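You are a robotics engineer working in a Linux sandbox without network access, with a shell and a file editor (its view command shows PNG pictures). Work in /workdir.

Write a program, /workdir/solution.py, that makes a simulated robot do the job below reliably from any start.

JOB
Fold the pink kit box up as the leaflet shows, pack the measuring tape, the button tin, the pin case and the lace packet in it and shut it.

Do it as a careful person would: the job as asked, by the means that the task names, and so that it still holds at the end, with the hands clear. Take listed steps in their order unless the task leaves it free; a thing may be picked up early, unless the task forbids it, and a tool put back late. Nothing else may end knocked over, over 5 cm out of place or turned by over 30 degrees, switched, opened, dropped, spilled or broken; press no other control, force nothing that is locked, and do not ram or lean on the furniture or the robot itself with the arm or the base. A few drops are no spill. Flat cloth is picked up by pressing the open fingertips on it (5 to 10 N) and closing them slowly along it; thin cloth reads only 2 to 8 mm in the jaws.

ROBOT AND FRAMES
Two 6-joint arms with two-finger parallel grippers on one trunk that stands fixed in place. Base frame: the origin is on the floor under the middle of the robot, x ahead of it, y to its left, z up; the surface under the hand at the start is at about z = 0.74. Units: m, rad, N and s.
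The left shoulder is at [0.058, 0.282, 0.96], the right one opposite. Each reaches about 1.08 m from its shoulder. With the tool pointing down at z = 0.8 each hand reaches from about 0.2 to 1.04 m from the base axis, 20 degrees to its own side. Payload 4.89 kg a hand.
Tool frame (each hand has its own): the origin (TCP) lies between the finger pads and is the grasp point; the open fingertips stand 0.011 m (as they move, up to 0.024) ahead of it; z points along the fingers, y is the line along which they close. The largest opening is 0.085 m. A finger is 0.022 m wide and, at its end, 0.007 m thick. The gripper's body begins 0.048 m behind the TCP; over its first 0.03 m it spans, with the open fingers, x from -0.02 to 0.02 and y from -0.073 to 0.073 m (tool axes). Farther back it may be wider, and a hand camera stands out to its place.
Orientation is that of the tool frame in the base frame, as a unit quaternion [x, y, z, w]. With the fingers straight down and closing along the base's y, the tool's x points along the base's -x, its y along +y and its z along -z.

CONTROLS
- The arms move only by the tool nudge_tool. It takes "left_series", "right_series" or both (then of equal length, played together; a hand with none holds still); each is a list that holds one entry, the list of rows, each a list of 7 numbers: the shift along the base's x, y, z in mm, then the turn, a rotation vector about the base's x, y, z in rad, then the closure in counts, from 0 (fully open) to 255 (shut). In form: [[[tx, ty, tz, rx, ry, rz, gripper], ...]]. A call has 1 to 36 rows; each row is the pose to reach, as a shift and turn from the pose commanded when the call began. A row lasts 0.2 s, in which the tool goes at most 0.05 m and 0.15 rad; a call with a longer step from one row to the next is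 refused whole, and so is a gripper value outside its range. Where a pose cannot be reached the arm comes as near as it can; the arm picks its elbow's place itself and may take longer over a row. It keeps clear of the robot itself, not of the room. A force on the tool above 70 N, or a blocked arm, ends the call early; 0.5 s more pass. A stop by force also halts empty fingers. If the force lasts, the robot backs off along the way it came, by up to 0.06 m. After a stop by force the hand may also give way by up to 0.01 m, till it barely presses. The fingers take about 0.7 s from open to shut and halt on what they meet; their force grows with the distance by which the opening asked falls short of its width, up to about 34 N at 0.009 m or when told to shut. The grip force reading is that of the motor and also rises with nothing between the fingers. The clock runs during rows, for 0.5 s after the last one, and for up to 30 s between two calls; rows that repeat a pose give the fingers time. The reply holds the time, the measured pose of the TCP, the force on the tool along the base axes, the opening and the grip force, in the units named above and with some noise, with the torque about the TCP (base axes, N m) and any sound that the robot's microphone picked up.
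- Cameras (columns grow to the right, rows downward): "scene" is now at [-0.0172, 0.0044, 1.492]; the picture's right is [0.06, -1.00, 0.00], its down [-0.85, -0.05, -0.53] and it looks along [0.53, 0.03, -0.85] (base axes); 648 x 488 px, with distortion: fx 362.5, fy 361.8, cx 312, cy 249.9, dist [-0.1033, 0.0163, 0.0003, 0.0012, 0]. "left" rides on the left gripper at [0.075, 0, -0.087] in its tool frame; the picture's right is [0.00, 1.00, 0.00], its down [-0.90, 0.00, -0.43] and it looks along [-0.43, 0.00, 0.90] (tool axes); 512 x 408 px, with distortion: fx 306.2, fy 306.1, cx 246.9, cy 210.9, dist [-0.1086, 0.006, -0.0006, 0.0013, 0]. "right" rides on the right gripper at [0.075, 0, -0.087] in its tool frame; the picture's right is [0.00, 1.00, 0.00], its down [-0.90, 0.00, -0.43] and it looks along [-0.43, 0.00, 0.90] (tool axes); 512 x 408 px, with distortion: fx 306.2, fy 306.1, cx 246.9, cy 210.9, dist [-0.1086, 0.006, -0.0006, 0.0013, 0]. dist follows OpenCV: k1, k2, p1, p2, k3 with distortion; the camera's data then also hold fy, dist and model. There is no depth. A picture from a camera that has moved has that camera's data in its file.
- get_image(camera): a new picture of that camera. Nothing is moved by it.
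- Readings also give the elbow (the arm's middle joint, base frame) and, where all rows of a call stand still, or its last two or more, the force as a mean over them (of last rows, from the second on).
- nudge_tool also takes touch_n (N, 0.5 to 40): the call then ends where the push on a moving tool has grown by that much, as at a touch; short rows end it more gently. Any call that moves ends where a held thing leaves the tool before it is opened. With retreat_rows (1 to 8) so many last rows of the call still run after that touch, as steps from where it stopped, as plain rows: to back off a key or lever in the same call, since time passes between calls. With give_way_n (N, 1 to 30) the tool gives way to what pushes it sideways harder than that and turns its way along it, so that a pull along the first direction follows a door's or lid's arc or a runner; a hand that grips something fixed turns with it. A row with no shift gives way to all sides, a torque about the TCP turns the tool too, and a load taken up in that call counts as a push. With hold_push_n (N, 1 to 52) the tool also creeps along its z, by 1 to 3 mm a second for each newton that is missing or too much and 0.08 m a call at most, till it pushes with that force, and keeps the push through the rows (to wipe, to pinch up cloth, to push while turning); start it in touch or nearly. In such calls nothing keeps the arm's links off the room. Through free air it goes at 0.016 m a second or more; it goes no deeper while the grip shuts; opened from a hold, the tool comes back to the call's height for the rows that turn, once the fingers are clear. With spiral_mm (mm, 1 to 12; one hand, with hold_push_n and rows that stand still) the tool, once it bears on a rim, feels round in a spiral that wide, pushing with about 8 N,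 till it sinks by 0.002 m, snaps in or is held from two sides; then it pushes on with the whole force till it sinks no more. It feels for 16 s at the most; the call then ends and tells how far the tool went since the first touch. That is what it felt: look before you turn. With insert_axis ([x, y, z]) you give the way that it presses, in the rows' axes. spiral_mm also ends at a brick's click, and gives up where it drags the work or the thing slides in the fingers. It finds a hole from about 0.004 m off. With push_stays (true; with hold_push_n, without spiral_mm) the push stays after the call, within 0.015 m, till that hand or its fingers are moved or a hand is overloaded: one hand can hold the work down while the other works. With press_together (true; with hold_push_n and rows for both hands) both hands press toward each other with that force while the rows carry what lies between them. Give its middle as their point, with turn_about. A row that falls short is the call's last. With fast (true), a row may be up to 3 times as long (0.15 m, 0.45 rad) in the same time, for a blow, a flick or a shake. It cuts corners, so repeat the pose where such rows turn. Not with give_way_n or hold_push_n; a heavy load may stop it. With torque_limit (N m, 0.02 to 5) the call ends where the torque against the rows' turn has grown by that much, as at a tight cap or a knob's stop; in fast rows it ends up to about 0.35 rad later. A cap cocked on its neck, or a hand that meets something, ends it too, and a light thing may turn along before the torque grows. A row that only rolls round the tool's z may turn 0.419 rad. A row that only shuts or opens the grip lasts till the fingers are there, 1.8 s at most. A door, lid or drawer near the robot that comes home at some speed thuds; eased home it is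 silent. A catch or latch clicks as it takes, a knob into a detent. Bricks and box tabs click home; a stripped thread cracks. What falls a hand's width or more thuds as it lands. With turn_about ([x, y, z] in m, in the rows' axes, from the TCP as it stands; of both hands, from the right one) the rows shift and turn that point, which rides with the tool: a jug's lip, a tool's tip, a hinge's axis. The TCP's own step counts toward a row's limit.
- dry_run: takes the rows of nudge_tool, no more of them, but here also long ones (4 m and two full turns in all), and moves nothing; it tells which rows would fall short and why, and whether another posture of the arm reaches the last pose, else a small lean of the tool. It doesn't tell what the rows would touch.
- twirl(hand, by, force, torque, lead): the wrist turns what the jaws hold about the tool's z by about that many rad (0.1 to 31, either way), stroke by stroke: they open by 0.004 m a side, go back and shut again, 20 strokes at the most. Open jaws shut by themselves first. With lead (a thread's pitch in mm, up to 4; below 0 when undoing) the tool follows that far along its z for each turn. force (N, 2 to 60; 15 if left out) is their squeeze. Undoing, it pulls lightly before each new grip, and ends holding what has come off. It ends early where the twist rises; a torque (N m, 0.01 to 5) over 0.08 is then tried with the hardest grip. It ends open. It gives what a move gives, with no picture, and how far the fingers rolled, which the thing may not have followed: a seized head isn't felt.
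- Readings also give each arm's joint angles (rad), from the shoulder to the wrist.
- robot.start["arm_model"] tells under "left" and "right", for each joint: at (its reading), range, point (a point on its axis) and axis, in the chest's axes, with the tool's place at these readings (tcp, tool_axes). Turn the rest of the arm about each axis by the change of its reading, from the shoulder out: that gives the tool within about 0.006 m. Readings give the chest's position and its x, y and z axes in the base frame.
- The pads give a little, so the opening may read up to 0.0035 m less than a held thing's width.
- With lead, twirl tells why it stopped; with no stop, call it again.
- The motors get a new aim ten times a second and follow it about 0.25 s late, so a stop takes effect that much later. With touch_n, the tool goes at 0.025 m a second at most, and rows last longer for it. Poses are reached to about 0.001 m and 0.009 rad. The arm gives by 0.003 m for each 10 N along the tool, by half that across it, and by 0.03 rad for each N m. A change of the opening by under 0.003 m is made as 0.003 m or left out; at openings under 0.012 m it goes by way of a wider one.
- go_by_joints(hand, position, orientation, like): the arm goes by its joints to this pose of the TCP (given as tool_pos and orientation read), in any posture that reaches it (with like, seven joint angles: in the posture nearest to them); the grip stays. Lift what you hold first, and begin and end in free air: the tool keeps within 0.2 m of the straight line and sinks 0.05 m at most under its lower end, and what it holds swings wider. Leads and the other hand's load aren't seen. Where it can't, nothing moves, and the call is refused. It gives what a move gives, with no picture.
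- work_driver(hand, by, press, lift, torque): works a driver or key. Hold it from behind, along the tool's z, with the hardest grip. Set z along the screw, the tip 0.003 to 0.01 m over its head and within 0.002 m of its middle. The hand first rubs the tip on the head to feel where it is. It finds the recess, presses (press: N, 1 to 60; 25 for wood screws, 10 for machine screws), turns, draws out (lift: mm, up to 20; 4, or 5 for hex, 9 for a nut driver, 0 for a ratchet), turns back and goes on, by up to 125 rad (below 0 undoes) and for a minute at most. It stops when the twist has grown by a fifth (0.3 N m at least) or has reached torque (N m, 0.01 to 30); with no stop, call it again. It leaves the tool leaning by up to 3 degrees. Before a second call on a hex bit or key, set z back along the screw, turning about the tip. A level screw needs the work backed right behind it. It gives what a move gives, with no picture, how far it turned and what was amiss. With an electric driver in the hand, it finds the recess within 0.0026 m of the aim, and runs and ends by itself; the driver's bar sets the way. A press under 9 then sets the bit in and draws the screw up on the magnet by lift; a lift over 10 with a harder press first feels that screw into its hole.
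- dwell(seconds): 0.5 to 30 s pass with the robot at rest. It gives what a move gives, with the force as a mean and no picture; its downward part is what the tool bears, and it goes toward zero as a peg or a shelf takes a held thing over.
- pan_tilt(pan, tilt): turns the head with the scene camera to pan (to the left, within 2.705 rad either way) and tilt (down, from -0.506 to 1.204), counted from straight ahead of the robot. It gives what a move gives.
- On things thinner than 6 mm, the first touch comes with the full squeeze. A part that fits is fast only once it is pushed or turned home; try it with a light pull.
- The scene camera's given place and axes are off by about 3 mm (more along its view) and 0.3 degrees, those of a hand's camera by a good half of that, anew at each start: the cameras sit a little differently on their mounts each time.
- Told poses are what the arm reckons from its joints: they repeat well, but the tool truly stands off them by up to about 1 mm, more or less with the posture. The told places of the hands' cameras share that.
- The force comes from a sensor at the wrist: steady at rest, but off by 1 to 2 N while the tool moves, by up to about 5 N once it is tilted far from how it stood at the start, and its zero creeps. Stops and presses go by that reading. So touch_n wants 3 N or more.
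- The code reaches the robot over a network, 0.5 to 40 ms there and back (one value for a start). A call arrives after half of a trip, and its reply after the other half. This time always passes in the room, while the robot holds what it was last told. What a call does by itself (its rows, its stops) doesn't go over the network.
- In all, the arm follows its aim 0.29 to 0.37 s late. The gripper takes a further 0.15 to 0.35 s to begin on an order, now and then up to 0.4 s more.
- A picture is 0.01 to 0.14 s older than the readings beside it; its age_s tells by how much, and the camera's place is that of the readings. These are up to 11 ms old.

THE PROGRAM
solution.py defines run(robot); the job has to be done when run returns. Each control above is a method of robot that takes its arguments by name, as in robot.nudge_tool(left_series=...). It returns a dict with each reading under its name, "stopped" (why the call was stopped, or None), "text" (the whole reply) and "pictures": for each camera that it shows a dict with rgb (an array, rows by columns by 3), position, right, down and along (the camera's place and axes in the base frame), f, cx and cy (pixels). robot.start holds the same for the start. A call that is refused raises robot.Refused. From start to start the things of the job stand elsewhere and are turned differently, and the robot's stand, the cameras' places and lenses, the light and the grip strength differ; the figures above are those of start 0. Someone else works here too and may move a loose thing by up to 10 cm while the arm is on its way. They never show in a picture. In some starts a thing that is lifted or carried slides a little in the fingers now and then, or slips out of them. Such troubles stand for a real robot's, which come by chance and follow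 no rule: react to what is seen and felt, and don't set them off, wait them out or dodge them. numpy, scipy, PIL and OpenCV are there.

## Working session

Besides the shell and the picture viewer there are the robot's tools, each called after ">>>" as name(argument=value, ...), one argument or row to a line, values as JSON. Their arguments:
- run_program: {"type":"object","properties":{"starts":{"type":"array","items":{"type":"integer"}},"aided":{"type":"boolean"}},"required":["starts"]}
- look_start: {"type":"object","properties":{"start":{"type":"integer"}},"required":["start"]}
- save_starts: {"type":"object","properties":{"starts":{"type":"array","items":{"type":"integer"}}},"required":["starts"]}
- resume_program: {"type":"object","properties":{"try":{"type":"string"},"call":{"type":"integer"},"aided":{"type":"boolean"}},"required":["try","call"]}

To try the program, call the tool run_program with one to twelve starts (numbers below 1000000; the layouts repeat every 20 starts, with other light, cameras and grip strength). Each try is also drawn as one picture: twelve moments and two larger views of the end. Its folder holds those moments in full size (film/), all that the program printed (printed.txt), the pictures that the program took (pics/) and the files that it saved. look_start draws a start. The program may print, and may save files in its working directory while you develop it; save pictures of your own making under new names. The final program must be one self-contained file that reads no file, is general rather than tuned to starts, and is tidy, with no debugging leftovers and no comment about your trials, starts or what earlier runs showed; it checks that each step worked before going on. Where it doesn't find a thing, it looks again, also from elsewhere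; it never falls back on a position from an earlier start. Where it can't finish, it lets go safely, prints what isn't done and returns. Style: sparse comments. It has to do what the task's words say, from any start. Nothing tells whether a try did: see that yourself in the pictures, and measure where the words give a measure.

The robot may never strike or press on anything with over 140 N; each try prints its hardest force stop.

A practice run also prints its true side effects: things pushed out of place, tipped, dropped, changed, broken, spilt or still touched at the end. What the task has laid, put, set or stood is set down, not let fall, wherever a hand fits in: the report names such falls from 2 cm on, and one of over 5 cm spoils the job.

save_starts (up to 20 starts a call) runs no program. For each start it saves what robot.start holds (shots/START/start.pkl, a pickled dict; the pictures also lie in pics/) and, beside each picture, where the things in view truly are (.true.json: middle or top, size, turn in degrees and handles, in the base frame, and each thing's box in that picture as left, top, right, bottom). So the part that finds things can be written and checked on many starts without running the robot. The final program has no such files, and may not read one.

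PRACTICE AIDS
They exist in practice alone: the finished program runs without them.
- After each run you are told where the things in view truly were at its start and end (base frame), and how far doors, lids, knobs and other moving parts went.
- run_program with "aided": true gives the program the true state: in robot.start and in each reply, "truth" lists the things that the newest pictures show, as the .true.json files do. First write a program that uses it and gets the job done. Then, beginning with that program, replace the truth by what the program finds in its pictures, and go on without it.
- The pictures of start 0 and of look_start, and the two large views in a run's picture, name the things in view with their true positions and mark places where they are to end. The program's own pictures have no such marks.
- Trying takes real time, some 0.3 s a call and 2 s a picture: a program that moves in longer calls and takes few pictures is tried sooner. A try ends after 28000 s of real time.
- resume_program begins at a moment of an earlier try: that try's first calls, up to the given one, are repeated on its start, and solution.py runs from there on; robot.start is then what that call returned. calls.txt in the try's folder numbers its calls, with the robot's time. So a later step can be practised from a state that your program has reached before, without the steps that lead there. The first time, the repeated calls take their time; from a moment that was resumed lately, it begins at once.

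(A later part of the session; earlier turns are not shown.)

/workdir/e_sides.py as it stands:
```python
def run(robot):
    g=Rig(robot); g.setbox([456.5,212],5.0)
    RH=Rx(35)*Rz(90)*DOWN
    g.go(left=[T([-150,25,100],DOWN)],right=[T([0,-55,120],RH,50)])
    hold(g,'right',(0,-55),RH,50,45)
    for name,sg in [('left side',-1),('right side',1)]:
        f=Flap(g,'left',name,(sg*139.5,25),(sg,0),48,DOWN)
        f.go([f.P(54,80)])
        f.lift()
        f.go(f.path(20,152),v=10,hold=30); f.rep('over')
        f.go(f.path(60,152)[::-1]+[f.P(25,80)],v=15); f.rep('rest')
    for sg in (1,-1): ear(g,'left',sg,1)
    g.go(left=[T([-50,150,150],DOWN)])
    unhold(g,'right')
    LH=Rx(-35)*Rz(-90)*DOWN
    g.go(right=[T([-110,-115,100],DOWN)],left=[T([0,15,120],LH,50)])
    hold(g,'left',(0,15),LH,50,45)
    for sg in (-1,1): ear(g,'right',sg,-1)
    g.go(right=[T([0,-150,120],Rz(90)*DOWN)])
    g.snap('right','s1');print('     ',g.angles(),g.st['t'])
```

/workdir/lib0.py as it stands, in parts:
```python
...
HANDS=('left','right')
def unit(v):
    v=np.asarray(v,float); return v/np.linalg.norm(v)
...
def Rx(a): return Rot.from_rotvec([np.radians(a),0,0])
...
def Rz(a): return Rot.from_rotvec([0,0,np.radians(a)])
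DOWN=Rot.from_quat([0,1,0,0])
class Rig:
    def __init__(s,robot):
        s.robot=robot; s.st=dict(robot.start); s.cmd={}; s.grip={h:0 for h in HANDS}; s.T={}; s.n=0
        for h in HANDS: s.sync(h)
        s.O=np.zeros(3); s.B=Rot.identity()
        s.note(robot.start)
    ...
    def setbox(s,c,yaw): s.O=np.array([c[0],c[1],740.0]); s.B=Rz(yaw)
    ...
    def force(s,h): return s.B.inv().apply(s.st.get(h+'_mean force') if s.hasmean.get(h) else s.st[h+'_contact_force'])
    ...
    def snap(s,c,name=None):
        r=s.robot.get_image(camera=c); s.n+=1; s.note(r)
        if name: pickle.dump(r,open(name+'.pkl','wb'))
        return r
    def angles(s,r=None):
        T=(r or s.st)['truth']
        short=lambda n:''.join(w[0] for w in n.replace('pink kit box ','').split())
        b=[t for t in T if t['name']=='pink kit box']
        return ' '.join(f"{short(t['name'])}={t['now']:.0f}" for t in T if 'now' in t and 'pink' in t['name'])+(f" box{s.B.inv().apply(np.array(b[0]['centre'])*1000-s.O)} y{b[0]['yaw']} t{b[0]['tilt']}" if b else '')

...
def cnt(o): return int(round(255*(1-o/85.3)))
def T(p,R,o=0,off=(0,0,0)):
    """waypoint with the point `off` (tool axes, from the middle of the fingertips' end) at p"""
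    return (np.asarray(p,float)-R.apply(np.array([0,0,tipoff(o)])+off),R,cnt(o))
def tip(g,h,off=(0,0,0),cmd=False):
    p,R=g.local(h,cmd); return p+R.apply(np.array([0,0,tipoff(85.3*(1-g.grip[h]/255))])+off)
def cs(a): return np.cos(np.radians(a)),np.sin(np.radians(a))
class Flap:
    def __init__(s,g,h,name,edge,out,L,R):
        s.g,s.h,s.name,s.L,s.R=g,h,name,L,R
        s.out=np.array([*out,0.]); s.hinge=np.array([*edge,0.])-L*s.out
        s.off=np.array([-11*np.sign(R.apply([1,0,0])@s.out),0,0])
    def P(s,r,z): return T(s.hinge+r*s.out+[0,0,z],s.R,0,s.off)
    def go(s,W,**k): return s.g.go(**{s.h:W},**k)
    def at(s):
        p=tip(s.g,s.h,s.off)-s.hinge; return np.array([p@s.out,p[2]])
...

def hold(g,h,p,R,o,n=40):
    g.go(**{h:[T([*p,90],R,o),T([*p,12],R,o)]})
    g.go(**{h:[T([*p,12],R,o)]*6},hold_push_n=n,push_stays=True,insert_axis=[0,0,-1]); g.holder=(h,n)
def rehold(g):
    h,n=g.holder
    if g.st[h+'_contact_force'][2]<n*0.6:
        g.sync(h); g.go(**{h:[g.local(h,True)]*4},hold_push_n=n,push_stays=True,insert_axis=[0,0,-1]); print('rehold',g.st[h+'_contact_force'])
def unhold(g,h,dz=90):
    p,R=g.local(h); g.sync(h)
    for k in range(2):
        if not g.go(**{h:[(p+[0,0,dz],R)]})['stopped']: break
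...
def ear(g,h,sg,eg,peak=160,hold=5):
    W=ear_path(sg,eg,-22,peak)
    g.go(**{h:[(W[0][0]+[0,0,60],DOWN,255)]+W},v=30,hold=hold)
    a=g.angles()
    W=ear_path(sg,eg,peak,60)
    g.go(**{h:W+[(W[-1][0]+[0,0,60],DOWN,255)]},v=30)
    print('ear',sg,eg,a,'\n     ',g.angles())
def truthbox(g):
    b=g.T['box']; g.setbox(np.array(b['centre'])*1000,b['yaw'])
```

>>> run_program(
  starts=[0],
  aided=true,
)

```text
start 0: the program ran to its end; ended at 38 s after 22 calls; force stops 1, the hardest at 70 N; side effects: kit box is still touched; picture: runs/025_start0/film.png
truly, at the start (base frame, m): pink kit box middle [0.457, 0.212, 0.741], turned 5.0 degrees; measuring tape middle [0.346, -0.138, 0.752], turned -74.0 degrees; pink kit box inside top [0.456, 0.214, 0.743], turned 5.0 degrees; button tin middle [0.424, -0.147, 0.754], turned -102.0 degrees; pin case middle [0.498, -0.147, 0.753], turned -90.0 degrees; lace packet middle [0.572, -0.154, 0.752], turned -97.0 degrees; pink kit box right side middle [0.572, 0.222, 0.741], turned to 0.0 degrees (shut 90.0, open 0.0); pink kit box right back ear middle [0.562, 0.327, 0.741], turned to 0.0 degrees (shut 90.0, open 0.0); box leaflet middle [0.796, 0.115, 0.873], turned -98.0 degrees; pink kit box right front ear middle [0.581, 0.115, 0.741], turned to -0.0 degrees (shut 90.0, open 0.0); pink kit box right lid wing middle [0.543, 0.43, 0.741], turned to 0.0 degrees (shut 90.0, open 0.0); folded yellow t-shirt middle [0.612, -0.445, 0.771], turned -89.0 degrees; pink kit box back wall middle [0.447, 0.317, 0.741], turned to -0.0 degrees (shut 90.0, open 0.0); notions tray middle [0.46, -0.146, 0.745], turned -94.0 degrees; folded yellow t-shirt middle [0.622, -0.441, 0.75], turned -91.0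 degrees; pink kit box front wall middle [0.466, 0.107, 0.741], turned to -0.0 degrees (shut 90.0, open 0.0)
truly, at the end (base frame, m): pink kit box middle [0.455, 0.214, 0.741], turned 5.0 degrees; measuring tape middle [0.346, -0.138, 0.752], turned -74.0 degrees; pink kit box inside top [0.455, 0.215, 0.743], turned 5.0 degrees; button tin middle [0.424, -0.147, 0.754], turned -102.0 degrees; pin case middle [0.498, -0.147, 0.753], turned -90.0 degrees; pink kit box front wall middle [0.464, 0.108, 0.741], turned to 0.0 degrees (shut 90.0, open 0.0); pink kit box wall top middle [0.467, 0.081, 0.742], turned to -0.0 degrees (shut 90.0, open 0.0); pink kit box inner wall middle [0.469, 0.054, 0.742], turned to -0.0 degrees (shut 90.0, open 0.0); pink kit box right side middle [0.571, 0.224, 0.741], turned to 0.0 degrees (shut 90.0, open 0.0); pink kit box right front ear middle [0.58, 0.117, 0.741], turned to 0.0 degrees (shut 90.0, open 0.0); pink kit box left side middle [0.34, 0.204, 0.741], turned to 0.0 degrees (shut 90.0, open 0.0); pink kit box left front ear middle [0.35, 0.097, 0.742], turned to 0.0 degrees (shut 90.0, open 0.0); pink kit box right back ear middle [0.561, 0.329, 0.742], turned to 0.0 degrees (shut 90.0, open 0.0); pink kit box back wall middle [0.446, 0.319, 0.741], turned to 0.0 degrees (shut 90.0, open 0.0); pink kit box left back ear middle [0.331, 0.309, 0.742], turned to 0.0 degrees (shut 90.0, open 0.0); pink kit box right lid wing middle [0.542, 0.431, 0.742], turned to 0.0 degrees (shut 90.0, open 0.0)
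truly, parts that move: pink kit box right side turns from 90 (shut) to 0 (open) degrees: 0 at the start, 0 to 1.8 on the way, 0 at the end; pink kit box right back ear turns from 90 (shut) to 0 (open) degrees: 0 at the start, 0 to 0 on the way, 0 at the end; pink kit box right front ear turns from 90 (shut) to 0 (open) degrees: -0 at the start, -0 to -0 on the way, 0 at the end; pink kit box right lid wing turns from 90 (shut) to 0 (open) degrees: 0 at the start, 0 to 0 on the way, 0 at the end; pink kit box back wall turns from 90 (shut) to 0 (open) degrees: -0 at the start, -0 to -0 on the way, 0 at the end; pink kit box front wall turns from 90 (shut) to 0 (open) degrees: -0 at the start, -0 to -0 on the way, 0 at the end; pink kit box left side turns from 90 (shut) to 0 (open) degrees: 0 at the start, 0 to 12.4 on the way, 0 at the end; pink kit box left back ear turns from 90 (shut) to 0 (open) degrees: 0 at the start, 0 to 0 on the way, 0 at the end
  ! 5 ['stopped in row 4 (left hand): the force on the tool passed its limit at 70 N (the readings are from after the stop); the commanded pose is now the measured one']
left side table 11.1 [52.2 -0.7] ang 0.0 corner z 0.0 Fh 0.3 V -0.9 rad 0.3 tan -0.9 hold [-0.9, -0.3, 3.2] box [0.6 1. ]
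rehold [-0.5, -0.9, 37.4]
left side meet 16.1 [49.6  0.2] ang 0.0 corner z 0.0 Fh 10.1 V -2.3 rad 10.1 tan -2.3 hold [-1.2, -0.9, 39.2] box [-1.3  2.1]
left side push 17.2 [48.2  0.3] ang -0.0 corner z -0.0 Fh 15.9 V -4.6 rad 15.9 tan -4.6 hold [0.9, -0.7, 38.8] box [-0.3  2. ]
left side a4 18.3 [47.6  2.1] ang 2.2 corner z 1.8 Fh 12.7 V 0.4 rad 12.7 tan 0.9 hold [1.1, -0.7, 39.0] box [-0.3  2. ]
left side a8 19.3 [47.4  5.1] ang 5.7 corner z 4.8 Fh 13.2 V 0.8 rad 13.0 tan 2.1 hold [1.0, -0.4, 39.0] box [-0.3  2. ]
left side a12 20.4 [46.4  7.9] ang 9.4 corner z 7.8 Fh 12.4 V 1.4 rad 12.0 tan 3.4 hold [1.3, -0.4, 39.1] box [-0.3  2. ]
left side a16 21.5 [45.9 10.5] ang 12.4 corner z 10.3 Fh 15.0 V 1.4 rad 14.3 tan 4.6 hold [0.9, -0.6, 39.2] box [0.7 1.9]
left side a20 22.5 [39.5 15.8] ang 0.0 corner z 0.0 Fh 0.0 V -0.2 rad 0.0 tan -0.2 hold [1.0, 0.3, 38.6] box [0.7 1.9]
left side rest 23.8 [54.2 79.8] ang 0.0 corner z 0.0 Fh -0.1 V 0.5 rad -0.1 tan 0.5 hold [0.9, -0.6, 39.7] box [0.7 1.9]
right side table 27.7 [52.4 -0.8] ang 0.0 corner z 0.0 Fh -1.6 V -3.4 rad -1.6 tan -3.4 hold [0.6, -0.7, 39.5] box [0.7 1.9]
right side meet 30.6 [48.1  1.2] ang 0.9 corner z 0.8 Fh 6.6 V -0.0 rad 6.6 tan 0.1 hold [0.0, -0.5, 39.7] box [0.7 1.9]
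right side push 31.9 [46.7  2. ] ang 1.8 corner z 1.5 Fh 15.0 V -0.1 rad 15.0 tan 0.4 hold [-1.7, -1.1, 40.2] box [-0.3  2. ]
right side cont 36.5 [31.5 29.9] ang 0.0 corner z 0.0 Fh -0.1 V 0.5 rad -0.1 tan 0.5 hold [-1.4, -1.0, 39.8] box [-1.3  2.1]
right side rest 37.8 [54.1 79.9] ang 0.0 corner z 0.0 Fh -0.4 V -0.1 rad -0.4 tan -0.1 hold [-1.0, -1.5, 39.2] box [-1.3  2.1]
```

```bash
cd /workdir; python3 - <<'EOF'
s=open('lib0.py').read()
a=s.index("class Flap:"); b=s.index("def hold(g")
s=s[:a]+'''Z=np.array([0,0,1.])
class Flap:
    O=40
    def __init__(s,g,h,name,edge,out,L,R):
        s.g,s.h,s.name,s.L,s.R=g,h,name,L,R
        s.out=np.array([*out,0.]); s.hinge=np.array([*edge,0.])-L*s.out; s.t=np.cross(Z,s.out)
        s.off=np.array([-11*np.sign(R.apply([1,0,0])@s.out),0,0])
    def P(s,r,z,dr=0,dz=0):
        a=s.O+5.3; d=unit(a*s.t+dr*s.out+dz*Z); ax=np.cross(s.t,d)
        return T(s.hinge+(r+dr/2)*s.out+(z+dz/2)*Z,Rot.from_rotvec(ax)*s.R,s.O,s.off)
    def go(s,W,**k): return s.g.go(**{s.h:W},**k)
    def at(s):
        p=tip(s.g,s.h,s.off)-s.hinge; return np.array([p@s.out,p[2]])
    def rep(s,t): print(s.name,t,'%.1f'%s.g.st['t'],s.at(),s.g.force(s.h),s.g.T[s.name]['now'] if s.name in s.g.T else None)
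    def push(s): return s.g.force(s.h)@s.out
    def table(s):
        L=s.L; s.go([s.P(L+7,3)]); s.go([s.P(L+7,-2.2)],v=1.4); s.rep('table'); s.g.z0[s.h]=s.at()[1]
    def lift(s,n=14,top=45):
        L=s.L; z=s.g.z0[s.h]+1.2
        for attempt in range(2):
            s.go([s.P(L+7,z+2,-3)]); s.go([s.P(L+7,z,-3)],v=1); rehold(s.g); d=5
            s.go([s.P(L+3-d,z,-3)],v=1.5); s.rep('push')
            while s.push()<n-3 and d<14:
                rehold(s.g); d+=min(4,(n-s.push())/2); s.go([s.P(L+3-d,z,-3)],v=1.5); s.rep('push')
            r=s.at()[0]-1.5; d=r-(L-d); s.hinge=s.hinge+(r-L)*s.out
            W=[s.P(L+3-d,z,-3,3.5),s.P(L+3-d-.5,z,-3,7),s.P(L+3-d-.5,z,-3,7),s.P(L-d-.5,z,0,7),s.P(L-d-.5,z,3,7),s.P(L-d-.5,z,3,7)]
            for a in np.linspace(8,top,10)[1:]:
                W.append(s.P(L*cs(a)[0]-d-a/40,z+L*cs(a)[1]-6.5,3*np.clip((36-a)/12,0,1),7*np.clip((24-a)/16,0,1)))
            s.go(W); s.rep('lift')
            if s.push()>3: return
            s.go([s.P(L+7,L*cs(top)[1])])
        raise SystemExit
    def path(s,a0,a1):
        W=[];L=s.L
        for a in list(range(a0,a1,10))+[a1]:
            c,n=cs(a)
            W.append(s.P(L*c+1.5*n,max(1.5,1.5+L*n-1.5*c-12)) if a<=90 else s.P((L-11)*c+1.5*n,1.5+(L-11)*n-1.5*c))
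        return W

'''+s[b:]
s=s.replace("s.T={}; s.n=0","s.T={}; s.n=0; s.z0={h:-0.7 for h in HANDS}")
open('lib0.py','w').write(s)
EOF
cat > e.py <<'EOF'
def run(robot):
    g=Rig(robot); g.setbox([456.5,212],5.0)
    RH=Rx(35)*Rz(90)*DOWN
    g.go(left=[T([-160,25,100],DOWN,40)],right=[T([0,-45,120],RH,66)])
    hold(g,'right',(0,-45),RH,66,40)
    for name,sg in [('left side',-1),('right side',1)]:
        f=Flap(g,'left',name,(sg*139.5,28),(sg,0),48,DOWN)
        f.go([f.P(55,80)]); f.table()
        f.lift()
        f.go(f.path(91,150),v=8,hold=22); f.rep('over')
        f.go(f.path(70,150)[::-1]+[f.P(25,80)],v=15); f.rep('rest')
        print(g.st['t'],g.st['right_contact_force'],g.angles())
    for sg in (1,-1): ear(g,'left',sg,1,152,10)
    g.go(left=[T([-50,150,150],DOWN)])
    unhold(g,'right')
    print(g.st['t'],g.angles()); truthbox(g)
    LH=Rx(-35)*Rz(-90)*DOWN
    g.go(right=[T([-110,-115,100],DOWN)],left=[T([0,15,120],LH,50)])
    hold(g,'left',(0,15),LH,50,40)
    for sg in (-1,1): ear(g,'right',sg,-1,152,10)
    g.go(right=[T([0,-150,120],Rz(90)*DOWN)])
    g.snap('right','s1');print('     ',g.angles(),g.st['t'])
EOF
cat lib0.py e.py > solution.py
```

```text
(no output)
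```

>>> run_program(
  starts=[0],
  aided=true,
)

```text
start 0: the program ran to its end; ended at 104 s after 37 calls; force stops 0; side effects: kit box is still touched; picture: runs/026_start0/film.png
truly, at the start (base frame, m): pink kit box middle [0.457, 0.212, 0.741], turned 5.0 degrees; measuring tape middle [0.346, -0.138, 0.752], turned -74.0 degrees; pink kit box inside top [0.456, 0.214, 0.743], turned 5.0 degrees; button tin middle [0.424, -0.147, 0.754], turned -102.0 degrees; pin case middle [0.498, -0.147, 0.753], turned -90.0 degrees; lace packet middle [0.572, -0.154, 0.752], turned -97.0 degrees; pink kit box right side middle [0.572, 0.222, 0.741], turned to 0.0 degrees (shut 90.0, open 0.0); pink kit box right back ear middle [0.562, 0.327, 0.741], turned to 0.0 degrees (shut 90.0, open 0.0); box leaflet middle [0.796, 0.115, 0.873], turned -98.0 degrees; pink kit box right front ear middle [0.581, 0.115, 0.741], turned to -0.0 degrees (shut 90.0, open 0.0); pink kit box right lid wing middle [0.543, 0.43, 0.741], turned to 0.0 degrees (shut 90.0, open 0.0); folded yellow t-shirt middle [0.612, -0.445, 0.771], turned -89.0 degrees; pink kit box back wall middle [0.447, 0.317, 0.741], turned to -0.0 degrees (shut 90.0, open 0.0); notions tray middle [0.46, -0.146, 0.745], turned -94.0 degrees; folded yellow t-shirt middle [0.622, -0.441, 0.75], turned -91.0 degrees; pink kit box front wall middle [0.466, 0.107, 0.741], turned to -0.0 degrees (shut 90.0, open 0.0)
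truly, at the end (base frame, m): pink kit box middle [0.458, 0.212, 0.741], turned 6.0 degrees; measuring tape middle [0.346, -0.138, 0.752], turned -74.0 degrees; pink kit box inside top [0.457, 0.214, 0.743], turned 6.0 degrees; button tin middle [0.424, -0.147, 0.754], turned -102.0 degrees; pin case middle [0.498, -0.147, 0.753], turned -90.0 degrees; lace packet middle [0.572, -0.154, 0.752], turned -97.0 degrees; pink kit box back wall middle [0.447, 0.317, 0.741], turned to 0.2 degrees (shut 90.0, open 0.0); pink kit box right back ear middle [0.519, 0.298, 0.77], turned to 85.8 degrees (shut 90.0, open 0.0); pink kit box left back ear middle [0.381, 0.286, 0.769], turned to 84.7 degrees (shut 90.0, open 0.0); pink kit box right side middle [0.553, 0.221, 0.765], turned to 80.1 degrees (shut 90.0, open 0.0); pink kit box left side middle [0.362, 0.203, 0.765], turned to 80.4 degrees (shut 90.0, open 0.0); pink kit box left front ear middle [0.399, 0.126, 0.77], turned to 86.9 degrees (shut 90.0, open 0.0); pink kit box right front ear middle [0.532, 0.138, 0.77], turned to 84.8 degrees (shut 90.0, open 0.0); pink kit box front wall middle [0.468, 0.107, 0.741], turned to -0.0 degrees (shut 90.0, open 0.0); pink kit box inner wall middle [0.473, 0.053, 0.742], turned to -0.0 degrees (shut 90.0, open 0.0); pink kit box wall top middle [0.47, 0.079, 0.742], turned to 0.0 degrees (shut 90.0, open 0.0)
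truly, parts that move: pink kit box right side turns from 90 (shut) to 0 (open) degrees: 0 at the start, 0 to 142.3 on the way, 80.1 at the end; pink kit box right back ear turns from 90 (shut) to 0 (open) degrees: 0 at the start, -17.1 to 155.1 on the way, 85.8 at the end; pink kit box right front ear turns from 90 (shut) to 0 (open) degrees: -0 at the start, -17.1 to 153.3 on the way, 84.8 at the end; pink kit box right lid wing turns from 90 (shut) to 0 (open) degrees: 0 at the start, 0 to 0 on the way, 0 at the end; pink kit box back wall turns from 90 (shut) to 0 (open) degrees: -0 at the start, -0 to 0.2 on the way, 0.2 at the end; pink kit box front wall turns from 90 (shut) to 0 (open) degrees: -0 at the start, -0 to 0.4 on the way, -0 at the end; pink kit box left side turns from 90 (shut) to 0 (open) degrees: 0 at the start, 0 to 143.7 on the way, 80.4 at the end; pink kit box left back ear turns from 90 (shut) to 0 (open) degrees: 0 at the start, -20.9 to 153.2 on the way, 84.7 at the end
left side table 11.0 [55.  -0.2] [-2.7  0.4  7.3] 0.0
left side push 14.8 [48.3  1.4] [-13.4   0.9   2.8] 0.0
left side lift 18.4 [32.5 29. ] [-12.9   3.5   6.3] 46.6
left side over 25.5 [-30.1  23.4] [-7.3 -0.6  8.6] 143.7
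left side rest 28.7 [25.2 79.9] [-0.4  0.3  0.1] 82.9
28.7 [-0.1, 1.5, 39.0] fw=0 wt=-0 ls=83 iw=-0 lfe=-8 lbe=-8 rfe=0 rs=0 bw=0 rbe=0 box[ 2.5 -0.2  1. ] y5.0 t0
right side table 34.2 [54.4 -0.6] [-0.5 -0.3  3.7] 0.0
right side push 38.2 [49.6  1.9] [14.2  3.   0.3] 2.2
right side lift 41.8 [31.1 30.8] [ 8.9 -0.1  3.8] 51.1
right side over 48.9 [-28.8  24.3] [ 7.2 -1.7  7. ] 142.3
right side rest 53.1 [25.  79.5] [-0.1 -0.2  0.1] 81.7
53.1 [-3.4, 0.7, 39.4] fw=0 wt=-0 rs=82 iw=-0 ls=82 rfe=-5 lfe=-7 rbe=-4 bw=0 lbe=-7 box[ 0.5 -0.   1. ] y5.0 t0
ear 1 1 rbe=155 fw=0 rs=79 wt=-0 bw=0 iw=-0 ls=82 lfe=-7 rfe=-5 rlw=0 box[ 0.5 -0.   1. ] y6.0 t0 
      fw=0 rbe=86 wt=-0 iw=-0 ls=82 rs=79 lfe=-7 rfe=-5 bw=0 rlw=0 box[ 0.5 -0.   1. ] y6.0 t0
ear -1 1 lbe=153 fw=0 ls=80 wt=-0 bw=0 iw=-0 rs=79 rfe=-5 lfe=-7 rbe=86 box[ 0.5 -0.   1. ] y6.0 t0 
      fw=0 lbe=85 wt=-0 iw=-0 ls=79 rs=79 rfe=-5 lfe=-7 bw=0 llw=0 box[ 0.5 -0.   1. ] y6.0 t0
  ! 27 ['stopped in row 2 (right hand): the held thing left the tool; the commanded pose is now the measured one']
74.5 fw=0 wt=-0 rs=79 ls=79 rfe=-5 lfe=-7 iw=-0 lbe=85 rbe=86 bw=0 box[ 0.5 -0.   1. ] y5.0 t0
ear -1 -1 lfe=157 ls=81 bw=0 rbe=86 lbe=85 fw=-0 rs=79 wt=0 iw=-0 rfe=-4 box[0. 0. 1.] y6.0 t0 
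      lfe=87 bw=0 rbe=86 lbe=85 rs=79 ls=80 fw=-0 wt=0 iw=-0 rfe=-4 box[0. 0. 1.] y6.0 t0
ear 1 -1 rfe=153 rs=82 bw=0 rbe=86 lbe=85 fw=-0 ls=80 wt=0 lfe=87 iw=-0 box[0. 0. 1.] y6.0 t0 
      rfe=85 bw=0 rbe=86 lbe=85 rs=80 ls=80 fw=-0 wt=0 iw=-0 lfe=87 box[0. 0. 1.] y6.0 t0
      bw=0 rbe=86 lbe=85 rs=80 ls=80 lfe=87 rfe=85 fw=-0 iw=-0 wt=0 box[ 1.  -0.1  1. ] y6.0 t0 103.6
```

View /workdir/runs/026_start0/film.png

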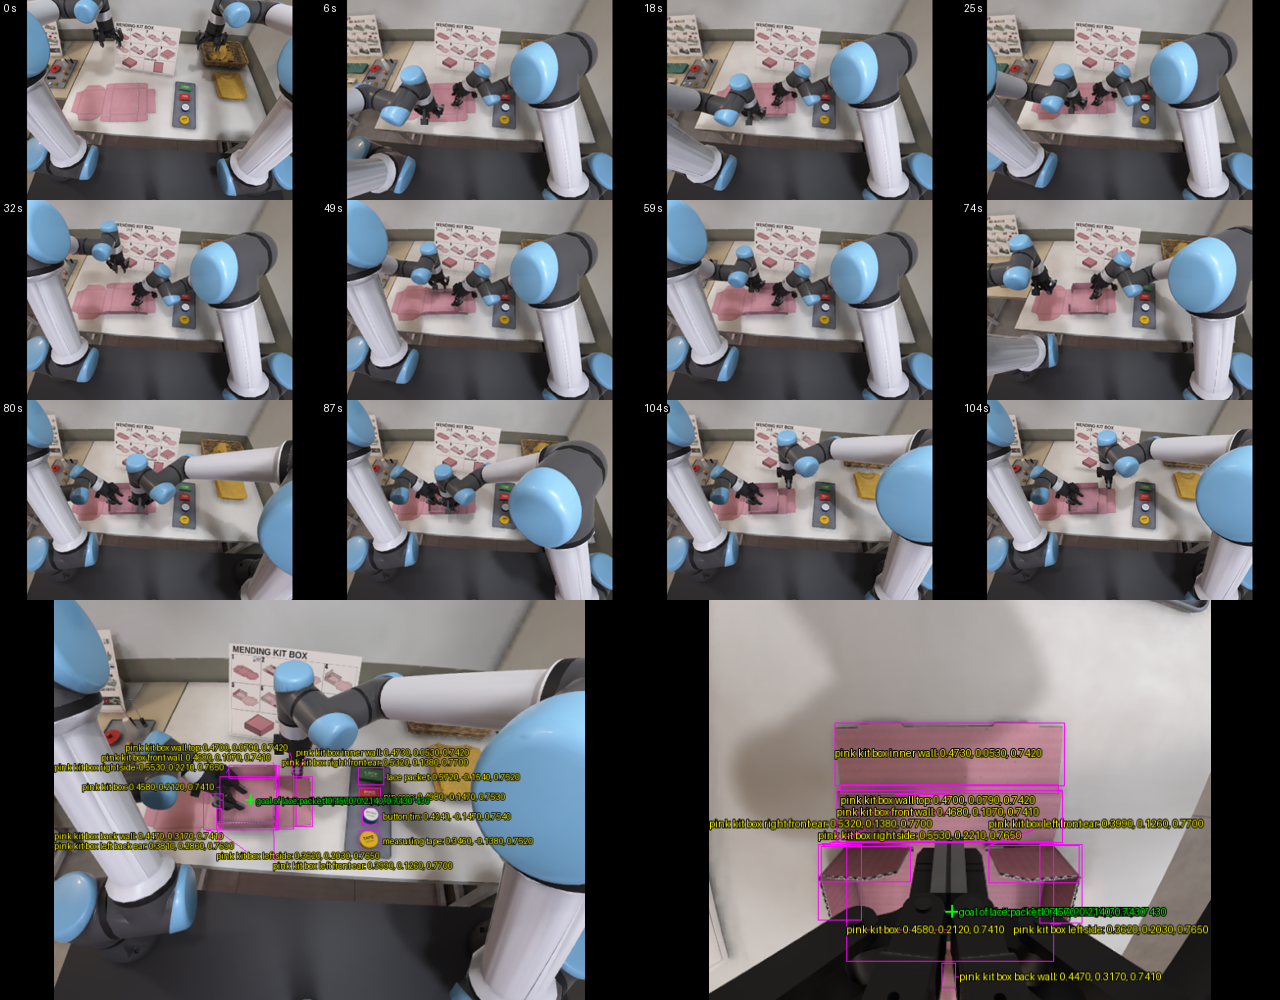

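```bash
cd /workdir; ls runs/026_start0 runs/026_start0/pics; tail -12 runs/026_start0/calls.txt; cp e.py e_sides.py
```

```text
runs/026_start0:
calls.txt
film
film.png
pics
printed.txt
s1.pkl
solution.py

runs/026_start0/pics:
000_left.json
000_left.png
000_right.json
000_right.png
000_scene.json
000_scene.png
051_right.json
051_right.png
26 72.5 s nudge_tool
27 73.7 s nudge_tool
28 74.5 s nudge_tool
29 78.5 s nudge_tool
30 79.8 s nudge_tool
31 81.6 s nudge_tool
32 87.5 s nudge_tool
33 91.0 s nudge_tool
34 97.9 s nudge_tool
35 100.6 s nudge_tool
36 103.6 s nudge_tool
37 103.6 s get_image
```

```bash
cd /workdir; cat > e.py <<'EOF'
def run(robot):
    g=Rig(robot); g.setbox([457.5,212],5.6); g.grip={'left':cnt(50),'right':255}; g.holder=('left',40)
    f=Flap(g,'right','front wall',(0,-182),(0,-1),100.5,Rz(90)*DOWN)
    f.go([f.P(108,60)]); f.table(); f.lift(n=10,top=40); print(g.angles())
    f.go([f.P(100*cs(a)[0],100*cs(a)[1]-13) for a in (50,60,70,80)]+[f.P(0,87)],v=8); f.rep('up'); print(g.angles())
    for a in (30,60,85):
        c,n=cs(a); o=1.5+7.5*cs(a/2)[1]
        f.go([f.P(-38*n+o*c,49.5+38*c+o*n)],v=8); f.rep('roll%d'%a); print(g.angles())
    f.go([f.P(-20,95),f.P(40,100),f.P(70,130)],v=15); print(g.angles())
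    g.snap('right')
    R=Rx(45)*DOWN
    def A(y,z,t,o): return T([0,y,z],Rx(t)*DOWN,o,(0,-o/2,0))
    g.go(right=[A(-175,60,45,42),A(-165,35,45,42)]); print(g.angles())
    g.go(right=[A(-110,35,45,42)],v=10,tag='in'); print(g.angles())
    g.go(right=[A(-83,35,45,42)],v=8,tag='in'); print(g.angles())
    for t in (30,15,0):
        g.go(right=[A(-83,35,t,42)],w=0.07,tag='t%d'%t); print(g.angles())
    g.snap('right')
    for z,o in [(25,34),(18,24),(14,14),(14,5)]:
        g.go(right=[A(-83,z,0,o)],v=3,hold=2,tag='o%d'%o); print(g.angles())
EOF
cat lib0.py e.py > solution.py
```

```text
(no output)
```

>>> resume_program(
  try="026_start0",
  call=36,
  aided=true,
)

```text
start 0: the program ran to its end; ended at 145 s after 24 calls; force stops 0; side effects: kit box is still touched; kit box front is still touched; kit box inner is still touched; picture: runs/027_start0/film.png
truly, at the start (base frame, m): pink kit box middle [0.457, 0.212, 0.741], turned 5.0 degrees; measuring tape middle [0.346, -0.138, 0.752], turned -74.0 degrees; pink kit box inside top [0.456, 0.214, 0.743], turned 5.0 degrees; button tin middle [0.424, -0.147, 0.754], turned -102.0 degrees; pin case middle [0.498, -0.147, 0.753], turned -90.0 degrees; lace packet middle [0.572, -0.154, 0.752], turned -97.0 degrees; pink kit box right side middle [0.572, 0.222, 0.741], turned to 0.0 degrees (shut 90.0, open 0.0); pink kit box right back ear middle [0.562, 0.327, 0.741], turned to 0.0 degrees (shut 90.0, open 0.0); box leaflet middle [0.796, 0.115, 0.873], turned -98.0 degrees; pink kit box right front ear middle [0.581, 0.115, 0.741], turned to -0.0 degrees (shut 90.0, open 0.0); pink kit box right lid wing middle [0.543, 0.43, 0.741], turned to 0.0 degrees (shut 90.0,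 open 0.0); folded yellow t-shirt middle [0.612, -0.445, 0.771], turned -89.0 degrees; pink kit box back wall middle [0.447, 0.317, 0.741], turned to -0.0 degrees (shut 90.0, open 0.0); notions tray middle [0.46, -0.146, 0.745], turned -94.0 degrees; folded yellow t-shirt middle [0.622, -0.441, 0.75], turned -91.0 degrees; pink kit box front wall middle [0.466, 0.107, 0.741], turned to -0.0 degrees (shut 90.0, open 0.0)
truly, at the end (base frame, m): pink kit box middle [0.458, 0.213, 0.741], turned 6.0 degrees; measuring tape middle [0.346, -0.138, 0.752], turned -74.0 degrees; pink kit box inside top [0.458, 0.215, 0.743], turned 6.0 degrees; button tin middle [0.424, -0.147, 0.754], turned -102.0 degrees; pin case middle [0.498, -0.147, 0.753], turned -90.0 degrees; lace packet middle [0.572, -0.154, 0.752], turned -97.0 degrees; pink kit box wall top middle [0.467, 0.124, 0.789], turned to 87.8 degrees (shut 90.0, open 0.0); pink kit box inner wall middle [0.464, 0.151, 0.791], turned to 12.0 degrees (shut 90.0, open 0.0); pink kit box front wall middle [0.467, 0.126, 0.765], turned to 76.7 degrees (shut 90.0, open 0.0); pink kit box right front ear middle [0.529, 0.143, 0.767], turned to 94.2 degrees (shut 90.0, open 0.0); pink kit box left front ear middle [0.402, 0.132, 0.767], turned to 96.8 degrees (shut 90.0, open 0.0); pink kit box back wall middle [0.448, 0.318, 0.741], turned to 0.2 degrees (shut 90.0, open 0.0); pink kit box right back ear middle [0.516, 0.299, 0.766], turned to 85.7 degrees (shut 90.0, open 0.0); pink kit box left back ear middle [0.385, 0.287, 0.767], turned to 84.7 degrees (shut 90.0, open 0.0); pink kit box right side middle [0.55, 0.222, 0.766], turned to 87.6 degrees (shut 90.0, open 0.0); pink kit box left side middle [0.366, 0.204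, 0.766], turned to 87.4 degrees (shut 90.0, open 0.0)
truly, parts that move: pink kit box right side turns from 90 (shut) to 0 (open) degrees: 0 at the start, 0 to 142.3 on the way, 87.6 at the end; pink kit box right back ear turns from 90 (shut) to 0 (open) degrees: 0 at the start, -17.1 to 155.1 on the way, 85.7 at the end; pink kit box right front ear turns from 90 (shut) to 0 (open) degrees: -0 at the start, -17.1 to 153.3 on the way, 94.2 at the end; pink kit box right lid wing turns from 90 (shut) to 0 (open) degrees: 0 at the start, 0 to 0 on the way, 0 at the end; pink kit box back wall turns from 90 (shut) to 0 (open) degrees: -0 at the start, -0 to 0.2 on the way, 0.2 at the end; pink kit box front wall turns from 90 (shut) to 0 (open) degrees: -0 at the start, -0 to 93.3 on the way, 76.7 at the end; pink kit box left side turns from 90 (shut) to 0 (open) degrees: 0 at the start, 0 to 143.7 on the way, 87.4 at the end; pink kit box left back ear turns from 90 (shut) to 0 (open) degrees: 0 at the start, -20.9 to 153.2 on the way, 84.7 at the end
front wall table 107.8 [107.2  -0. ] [-0.1  0.2  4.1] -0.0
front wall push 111.6 [101.5   1.7] [  0.4 -14.    4. ] -0.0
front wall lift 115.3 [73.2 59.6] [ 0.9 -5.6  2.7] 26.0
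iw=14 wt=18 bw=0 rbe=86 lbe=85 fw=26 rs=80 ls=80 rfe=85 lfe=87 box[0.6 0.9 1. ] y6.0 t0
front wall up 118.8 [ 0.3 87.7] [ 0.9 -1.7  1.3] 77.6
iw=7 wt=22 bw=0 fw=78 rbe=86 lbe=85 rs=80 ls=80 lfe=87 rfe=87 box[0.6 0.9 1. ] y6.0 t0
front wall roll30 120.0 [-15.4  84.8] [ 1.  -1.4  2.2] 88.9
iw=7 wt=22 fw=89 bw=0 rbe=86 lbe=85 rs=80 ls=80 lfe=90 rfe=91 box[0.6 0.9 1. ] y6.0 t0
front wall roll60 121.3 [-30.4  75. ] [ 1.  -2.3  4.4] 92.8
iw=12 wt=36 fw=93 bw=0 rbe=86 lbe=85 lfe=106 rfe=105 rs=80 ls=80 box[0.6 0.9 1. ] y6.0 t0
front wall roll85 122.3 [-37.6  63. ] [-0.  -3.1  8.1] 92.7
iw=16 wt=55 fw=93 bw=0 rbe=86 lbe=85 lfe=106 rfe=106 rs=81 ls=81 box[0.6 0.9 1. ] y6.0 t0
bw=0 rbe=86 lbe=85 iw=3 rs=81 ls=81 wt=25 fw=48 lfe=87 rfe=85 box[0.6 0.9 1. ] y6.0 t0
iw=3 wt=25 bw=0 fw=48 rbe=86 lbe=85 rs=81 ls=81 lfe=87 rfe=85 box[0.6 0.9 1. ] y6.0 t0
15 in r p[   0.2 -110.8   66.1] F[ 1.1 -0.3 -1.3] o42.9
wt=28 iw=3 fw=86 bw=0 lfe=89 rfe=89 rbe=86 lbe=85 rs=80 ls=81 box[0.6 0.9 1. ] y6.0 t0
16 in r p[  0.4 -85.1  66.4] F[-0.1 -1.8  2.5] o44.4
wt=45 iw=7 fw=93 lfe=108 rfe=108 bw=0 rbe=86 lbe=85 rs=80 ls=80 box[0.6 0.9 1. ] y6.0 t0
17 t30 r p[  0.5 -76.   67.7] F[-0.1 -0.6  5.1] o44.1
wt=57 iw=10 fw=93 lfe=109 rfe=108 bw=0 rbe=86 lbe=85 rs=80 ls=80 box[0.6 0.9 1. ] y6.0 t0
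18 t15 r p[  0.6 -67.7  66.6] F[-0.5  0.8  8.1] o46.1
wt=63 iw=11 fw=92 lfe=108 rfe=108 bw=0 rbe=86 lbe=85 rs=82 ls=82 box[0.6 0.9 1. ] y6.0 t0
19 t0 r p[  0.8 -61.7  61.6] F[-0.1 -3.2  9.2] o47.3
iw=12 wt=63 fw=92 lfe=109 rfe=109 bw=0 rbe=86 lbe=85 rs=82 ls=82 box[0.6 0.9 1. ] y6.0 t0
21 o34 r p[  1.3 -66.2  53.1] F[ 0.5 -5.4 11.7] o40.9
wt=66 iw=9 fw=93 rfe=120 lfe=117 bw=0 rbe=86 lbe=85 rs=82 ls=81 box[0.6 0.9 1. ] y6.0 t0
  OFF 22 right 9.0 0.009
22 o24 r p[  1.3 -69.4  51. ] F[-2.4 -0.8 18.5] o40.0
wt=71 iw=12 fw=89 rfe=109 lfe=111 bw=0 rbe=86 lbe=85 rs=83 ls=82 box[0.6 0.9 1. ] y6.0 t0
  OFF 23 right 9.1 0.012
23 o14 r p[  1.3 -73.9  47.3] F[-2.2  1.1 18.2] o40.9
wt=80 iw=12 fw=83 rfe=102 lfe=105 bw=0 rbe=86 lbe=85 rs=86 ls=85 box[0.6 0.9 1. ] y6.0 t0
24 o5 r p[  1.4 -79.3  46.2] F[ 0.1 -0.9 15.8] o40.0
wt=88 iw=12 fw=77 rfe=94 lfe=97 bw=0 rbe=86 lbe=85 rs=88 ls=87 box[0.6 0.9 1. ] y6.0 t0
```

```bash
cd /workdir; ls runs/027_start0/pics runs/027_start0/film; cat runs/027_start0/calls.txt | tail -26
```

```text
runs/027_start0/film:
00_0s.png
01_12s.png
02_25s.png
03_32s.png
04_49s.png
05_69s.png
06_80s.png
07_98s.png
08_110s.png
09_119s.png
10_132s.png
11_145s.png

runs/027_start0/pics:
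067_right.json
067_right.png
075_right.json
075_right.png
35 100.6 s nudge_tool
36 103.6 s nudge_tool
37 105.3 s nudge_tool
38 106.4 s nudge_tool
39 107.8 s nudge_tool
40 108.7 s nudge_tool
41 109.8 s nudge_tool
42 111.6 s nudge_tool
43 115.3 s nudge_tool
44 118.8 s nudge_tool
45 120.0 s nudge_tool
46 121.3 s nudge_tool
47 122.3 s nudge_tool
48 125.2 s nudge_tool
49 125.2 s get_image
50 128.7 s nudge_tool
51 130.5 s nudge_tool
52 132.0 s nudge_tool
53 134.1 s nudge_tool
54 136.2 s nudge_tool
55 137.7 s nudge_tool
56 137.7 s get_image
57 140.2 s nudge_tool
58 141.9 s nudge_tool
59 143.5 s nudge_tool
60 145.0 s nudge_tool
```

View /workdir/runs/027_start0/film.png

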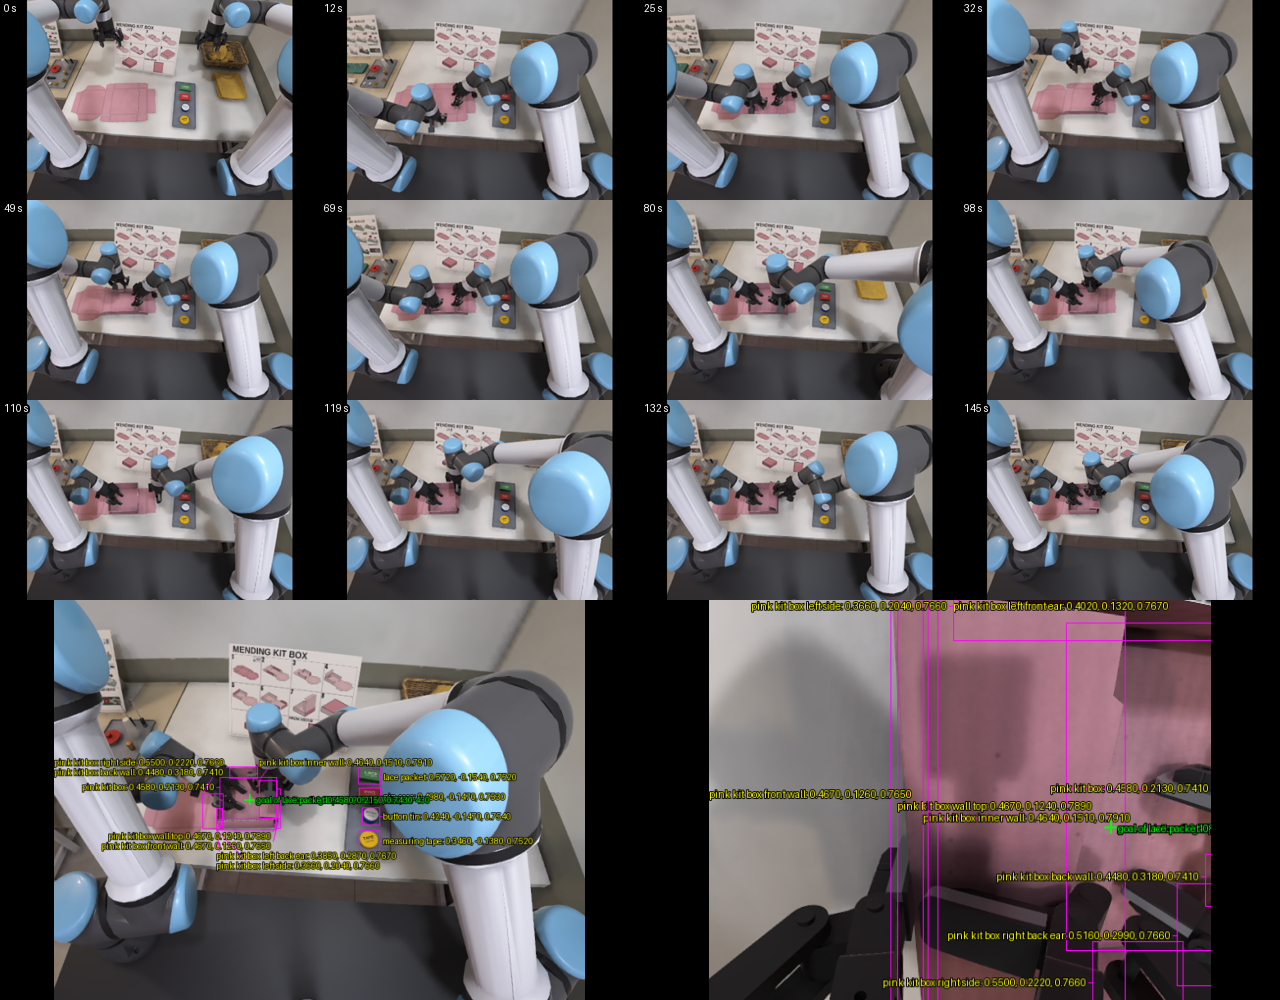

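```bash
cd /workdir; python3 - <<'EOF'
s=open('lib0.py').read()
s=s.replace("""    def path(s,a0,a1):
        W=[];L=s.L""","""    def path(s,a0,a1):
        W=[];L=s.L;s.O=0""")
s=s.replace("""def truthbox(g):""","""def roll(f,psi,r):
    w=min(90,psi*0.8); H=np.array([0,49.5])+7.5*np.array([-cs(w)[1],cs(w)[0]]); c,n=cs(psi)
    p=H+r*np.array([-n,c])+1.5*np.array([c,n])
    return f.P(p[0]-(22 if psi>90 else 0),p[1])
def truthbox(g):""")
open('lib0.py','w').write(s)
EOF
cat > e.py <<'EOF'
def run(robot):
    g=Rig(robot); g.setbox([456.5,212],5.0)
    RH=Rx(35)*Rz(90)*DOWN
    g.go(left=[T([-160,25,100],DOWN,40)],right=[T([0,-45,120],RH,60)])
    hold(g,'right',(0,-45),RH,60,40)
    for name,sg in [('left side',-1),('right side',1)]:
        f=Flap(g,'left',name,(sg*139.5,28),(sg,0),48,DOWN)
        f.go([f.P(55,80)])
        if sg<0: f.table()
        f.lift()
        f.go(f.path(91,158),v=10,hold=26); f.rep('over')
        f.go(f.path(70,158)[::-2]+[f.P(25,80)],v=20); f.rep('rest')
        print(g.st['t'],g.st['right_contact_force'],g.angles())
    for sg in (1,-1): ear(g,'left',sg,1,152,8)
    g.go(left=[T([-50,150,150],DOWN)])
    unhold(g,'right')
    print(g.st['t'],g.angles()); truthbox(g)
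    LH=Rx(-35)*Rz(-90)*DOWN
    g.go(right=[T([-110,-115,100],DOWN)],left=[T([0,15,120],LH,50)])
    hold(g,'left',(0,15),LH,50,40)
    for sg in (-1,1): ear(g,'right',sg,-1,152,8)
    f=Flap(g,'right','front wall',(0,-182),(0,-1),100.5,Rz(90)*DOWN)
    f.go([f.P(108,70)]); f.table(); f.lift(n=10,top=40); print(g.angles()); f.O=0
    f.go([f.P(100*cs(a)[0],100*cs(a)[1]-15) for a in (50,60,70,80)]+[f.P(0,85)],v=8); f.rep('up'); print(g.angles())
    for a,r in [(30,32),(60,32),(88,32),(92,28),(110,30),(130,33),(150,36),(165,38),(180,39),(190,39)]:
        f.go([roll(f,a,r)],v=5); f.rep('roll%d'%a); print(g.angles())
    f.go([f.P(-45,15),f.P(-45,100)]); print(g.angles())
EOF
cat lib0.py e.py > solution.py
```

```text
(no output)
```

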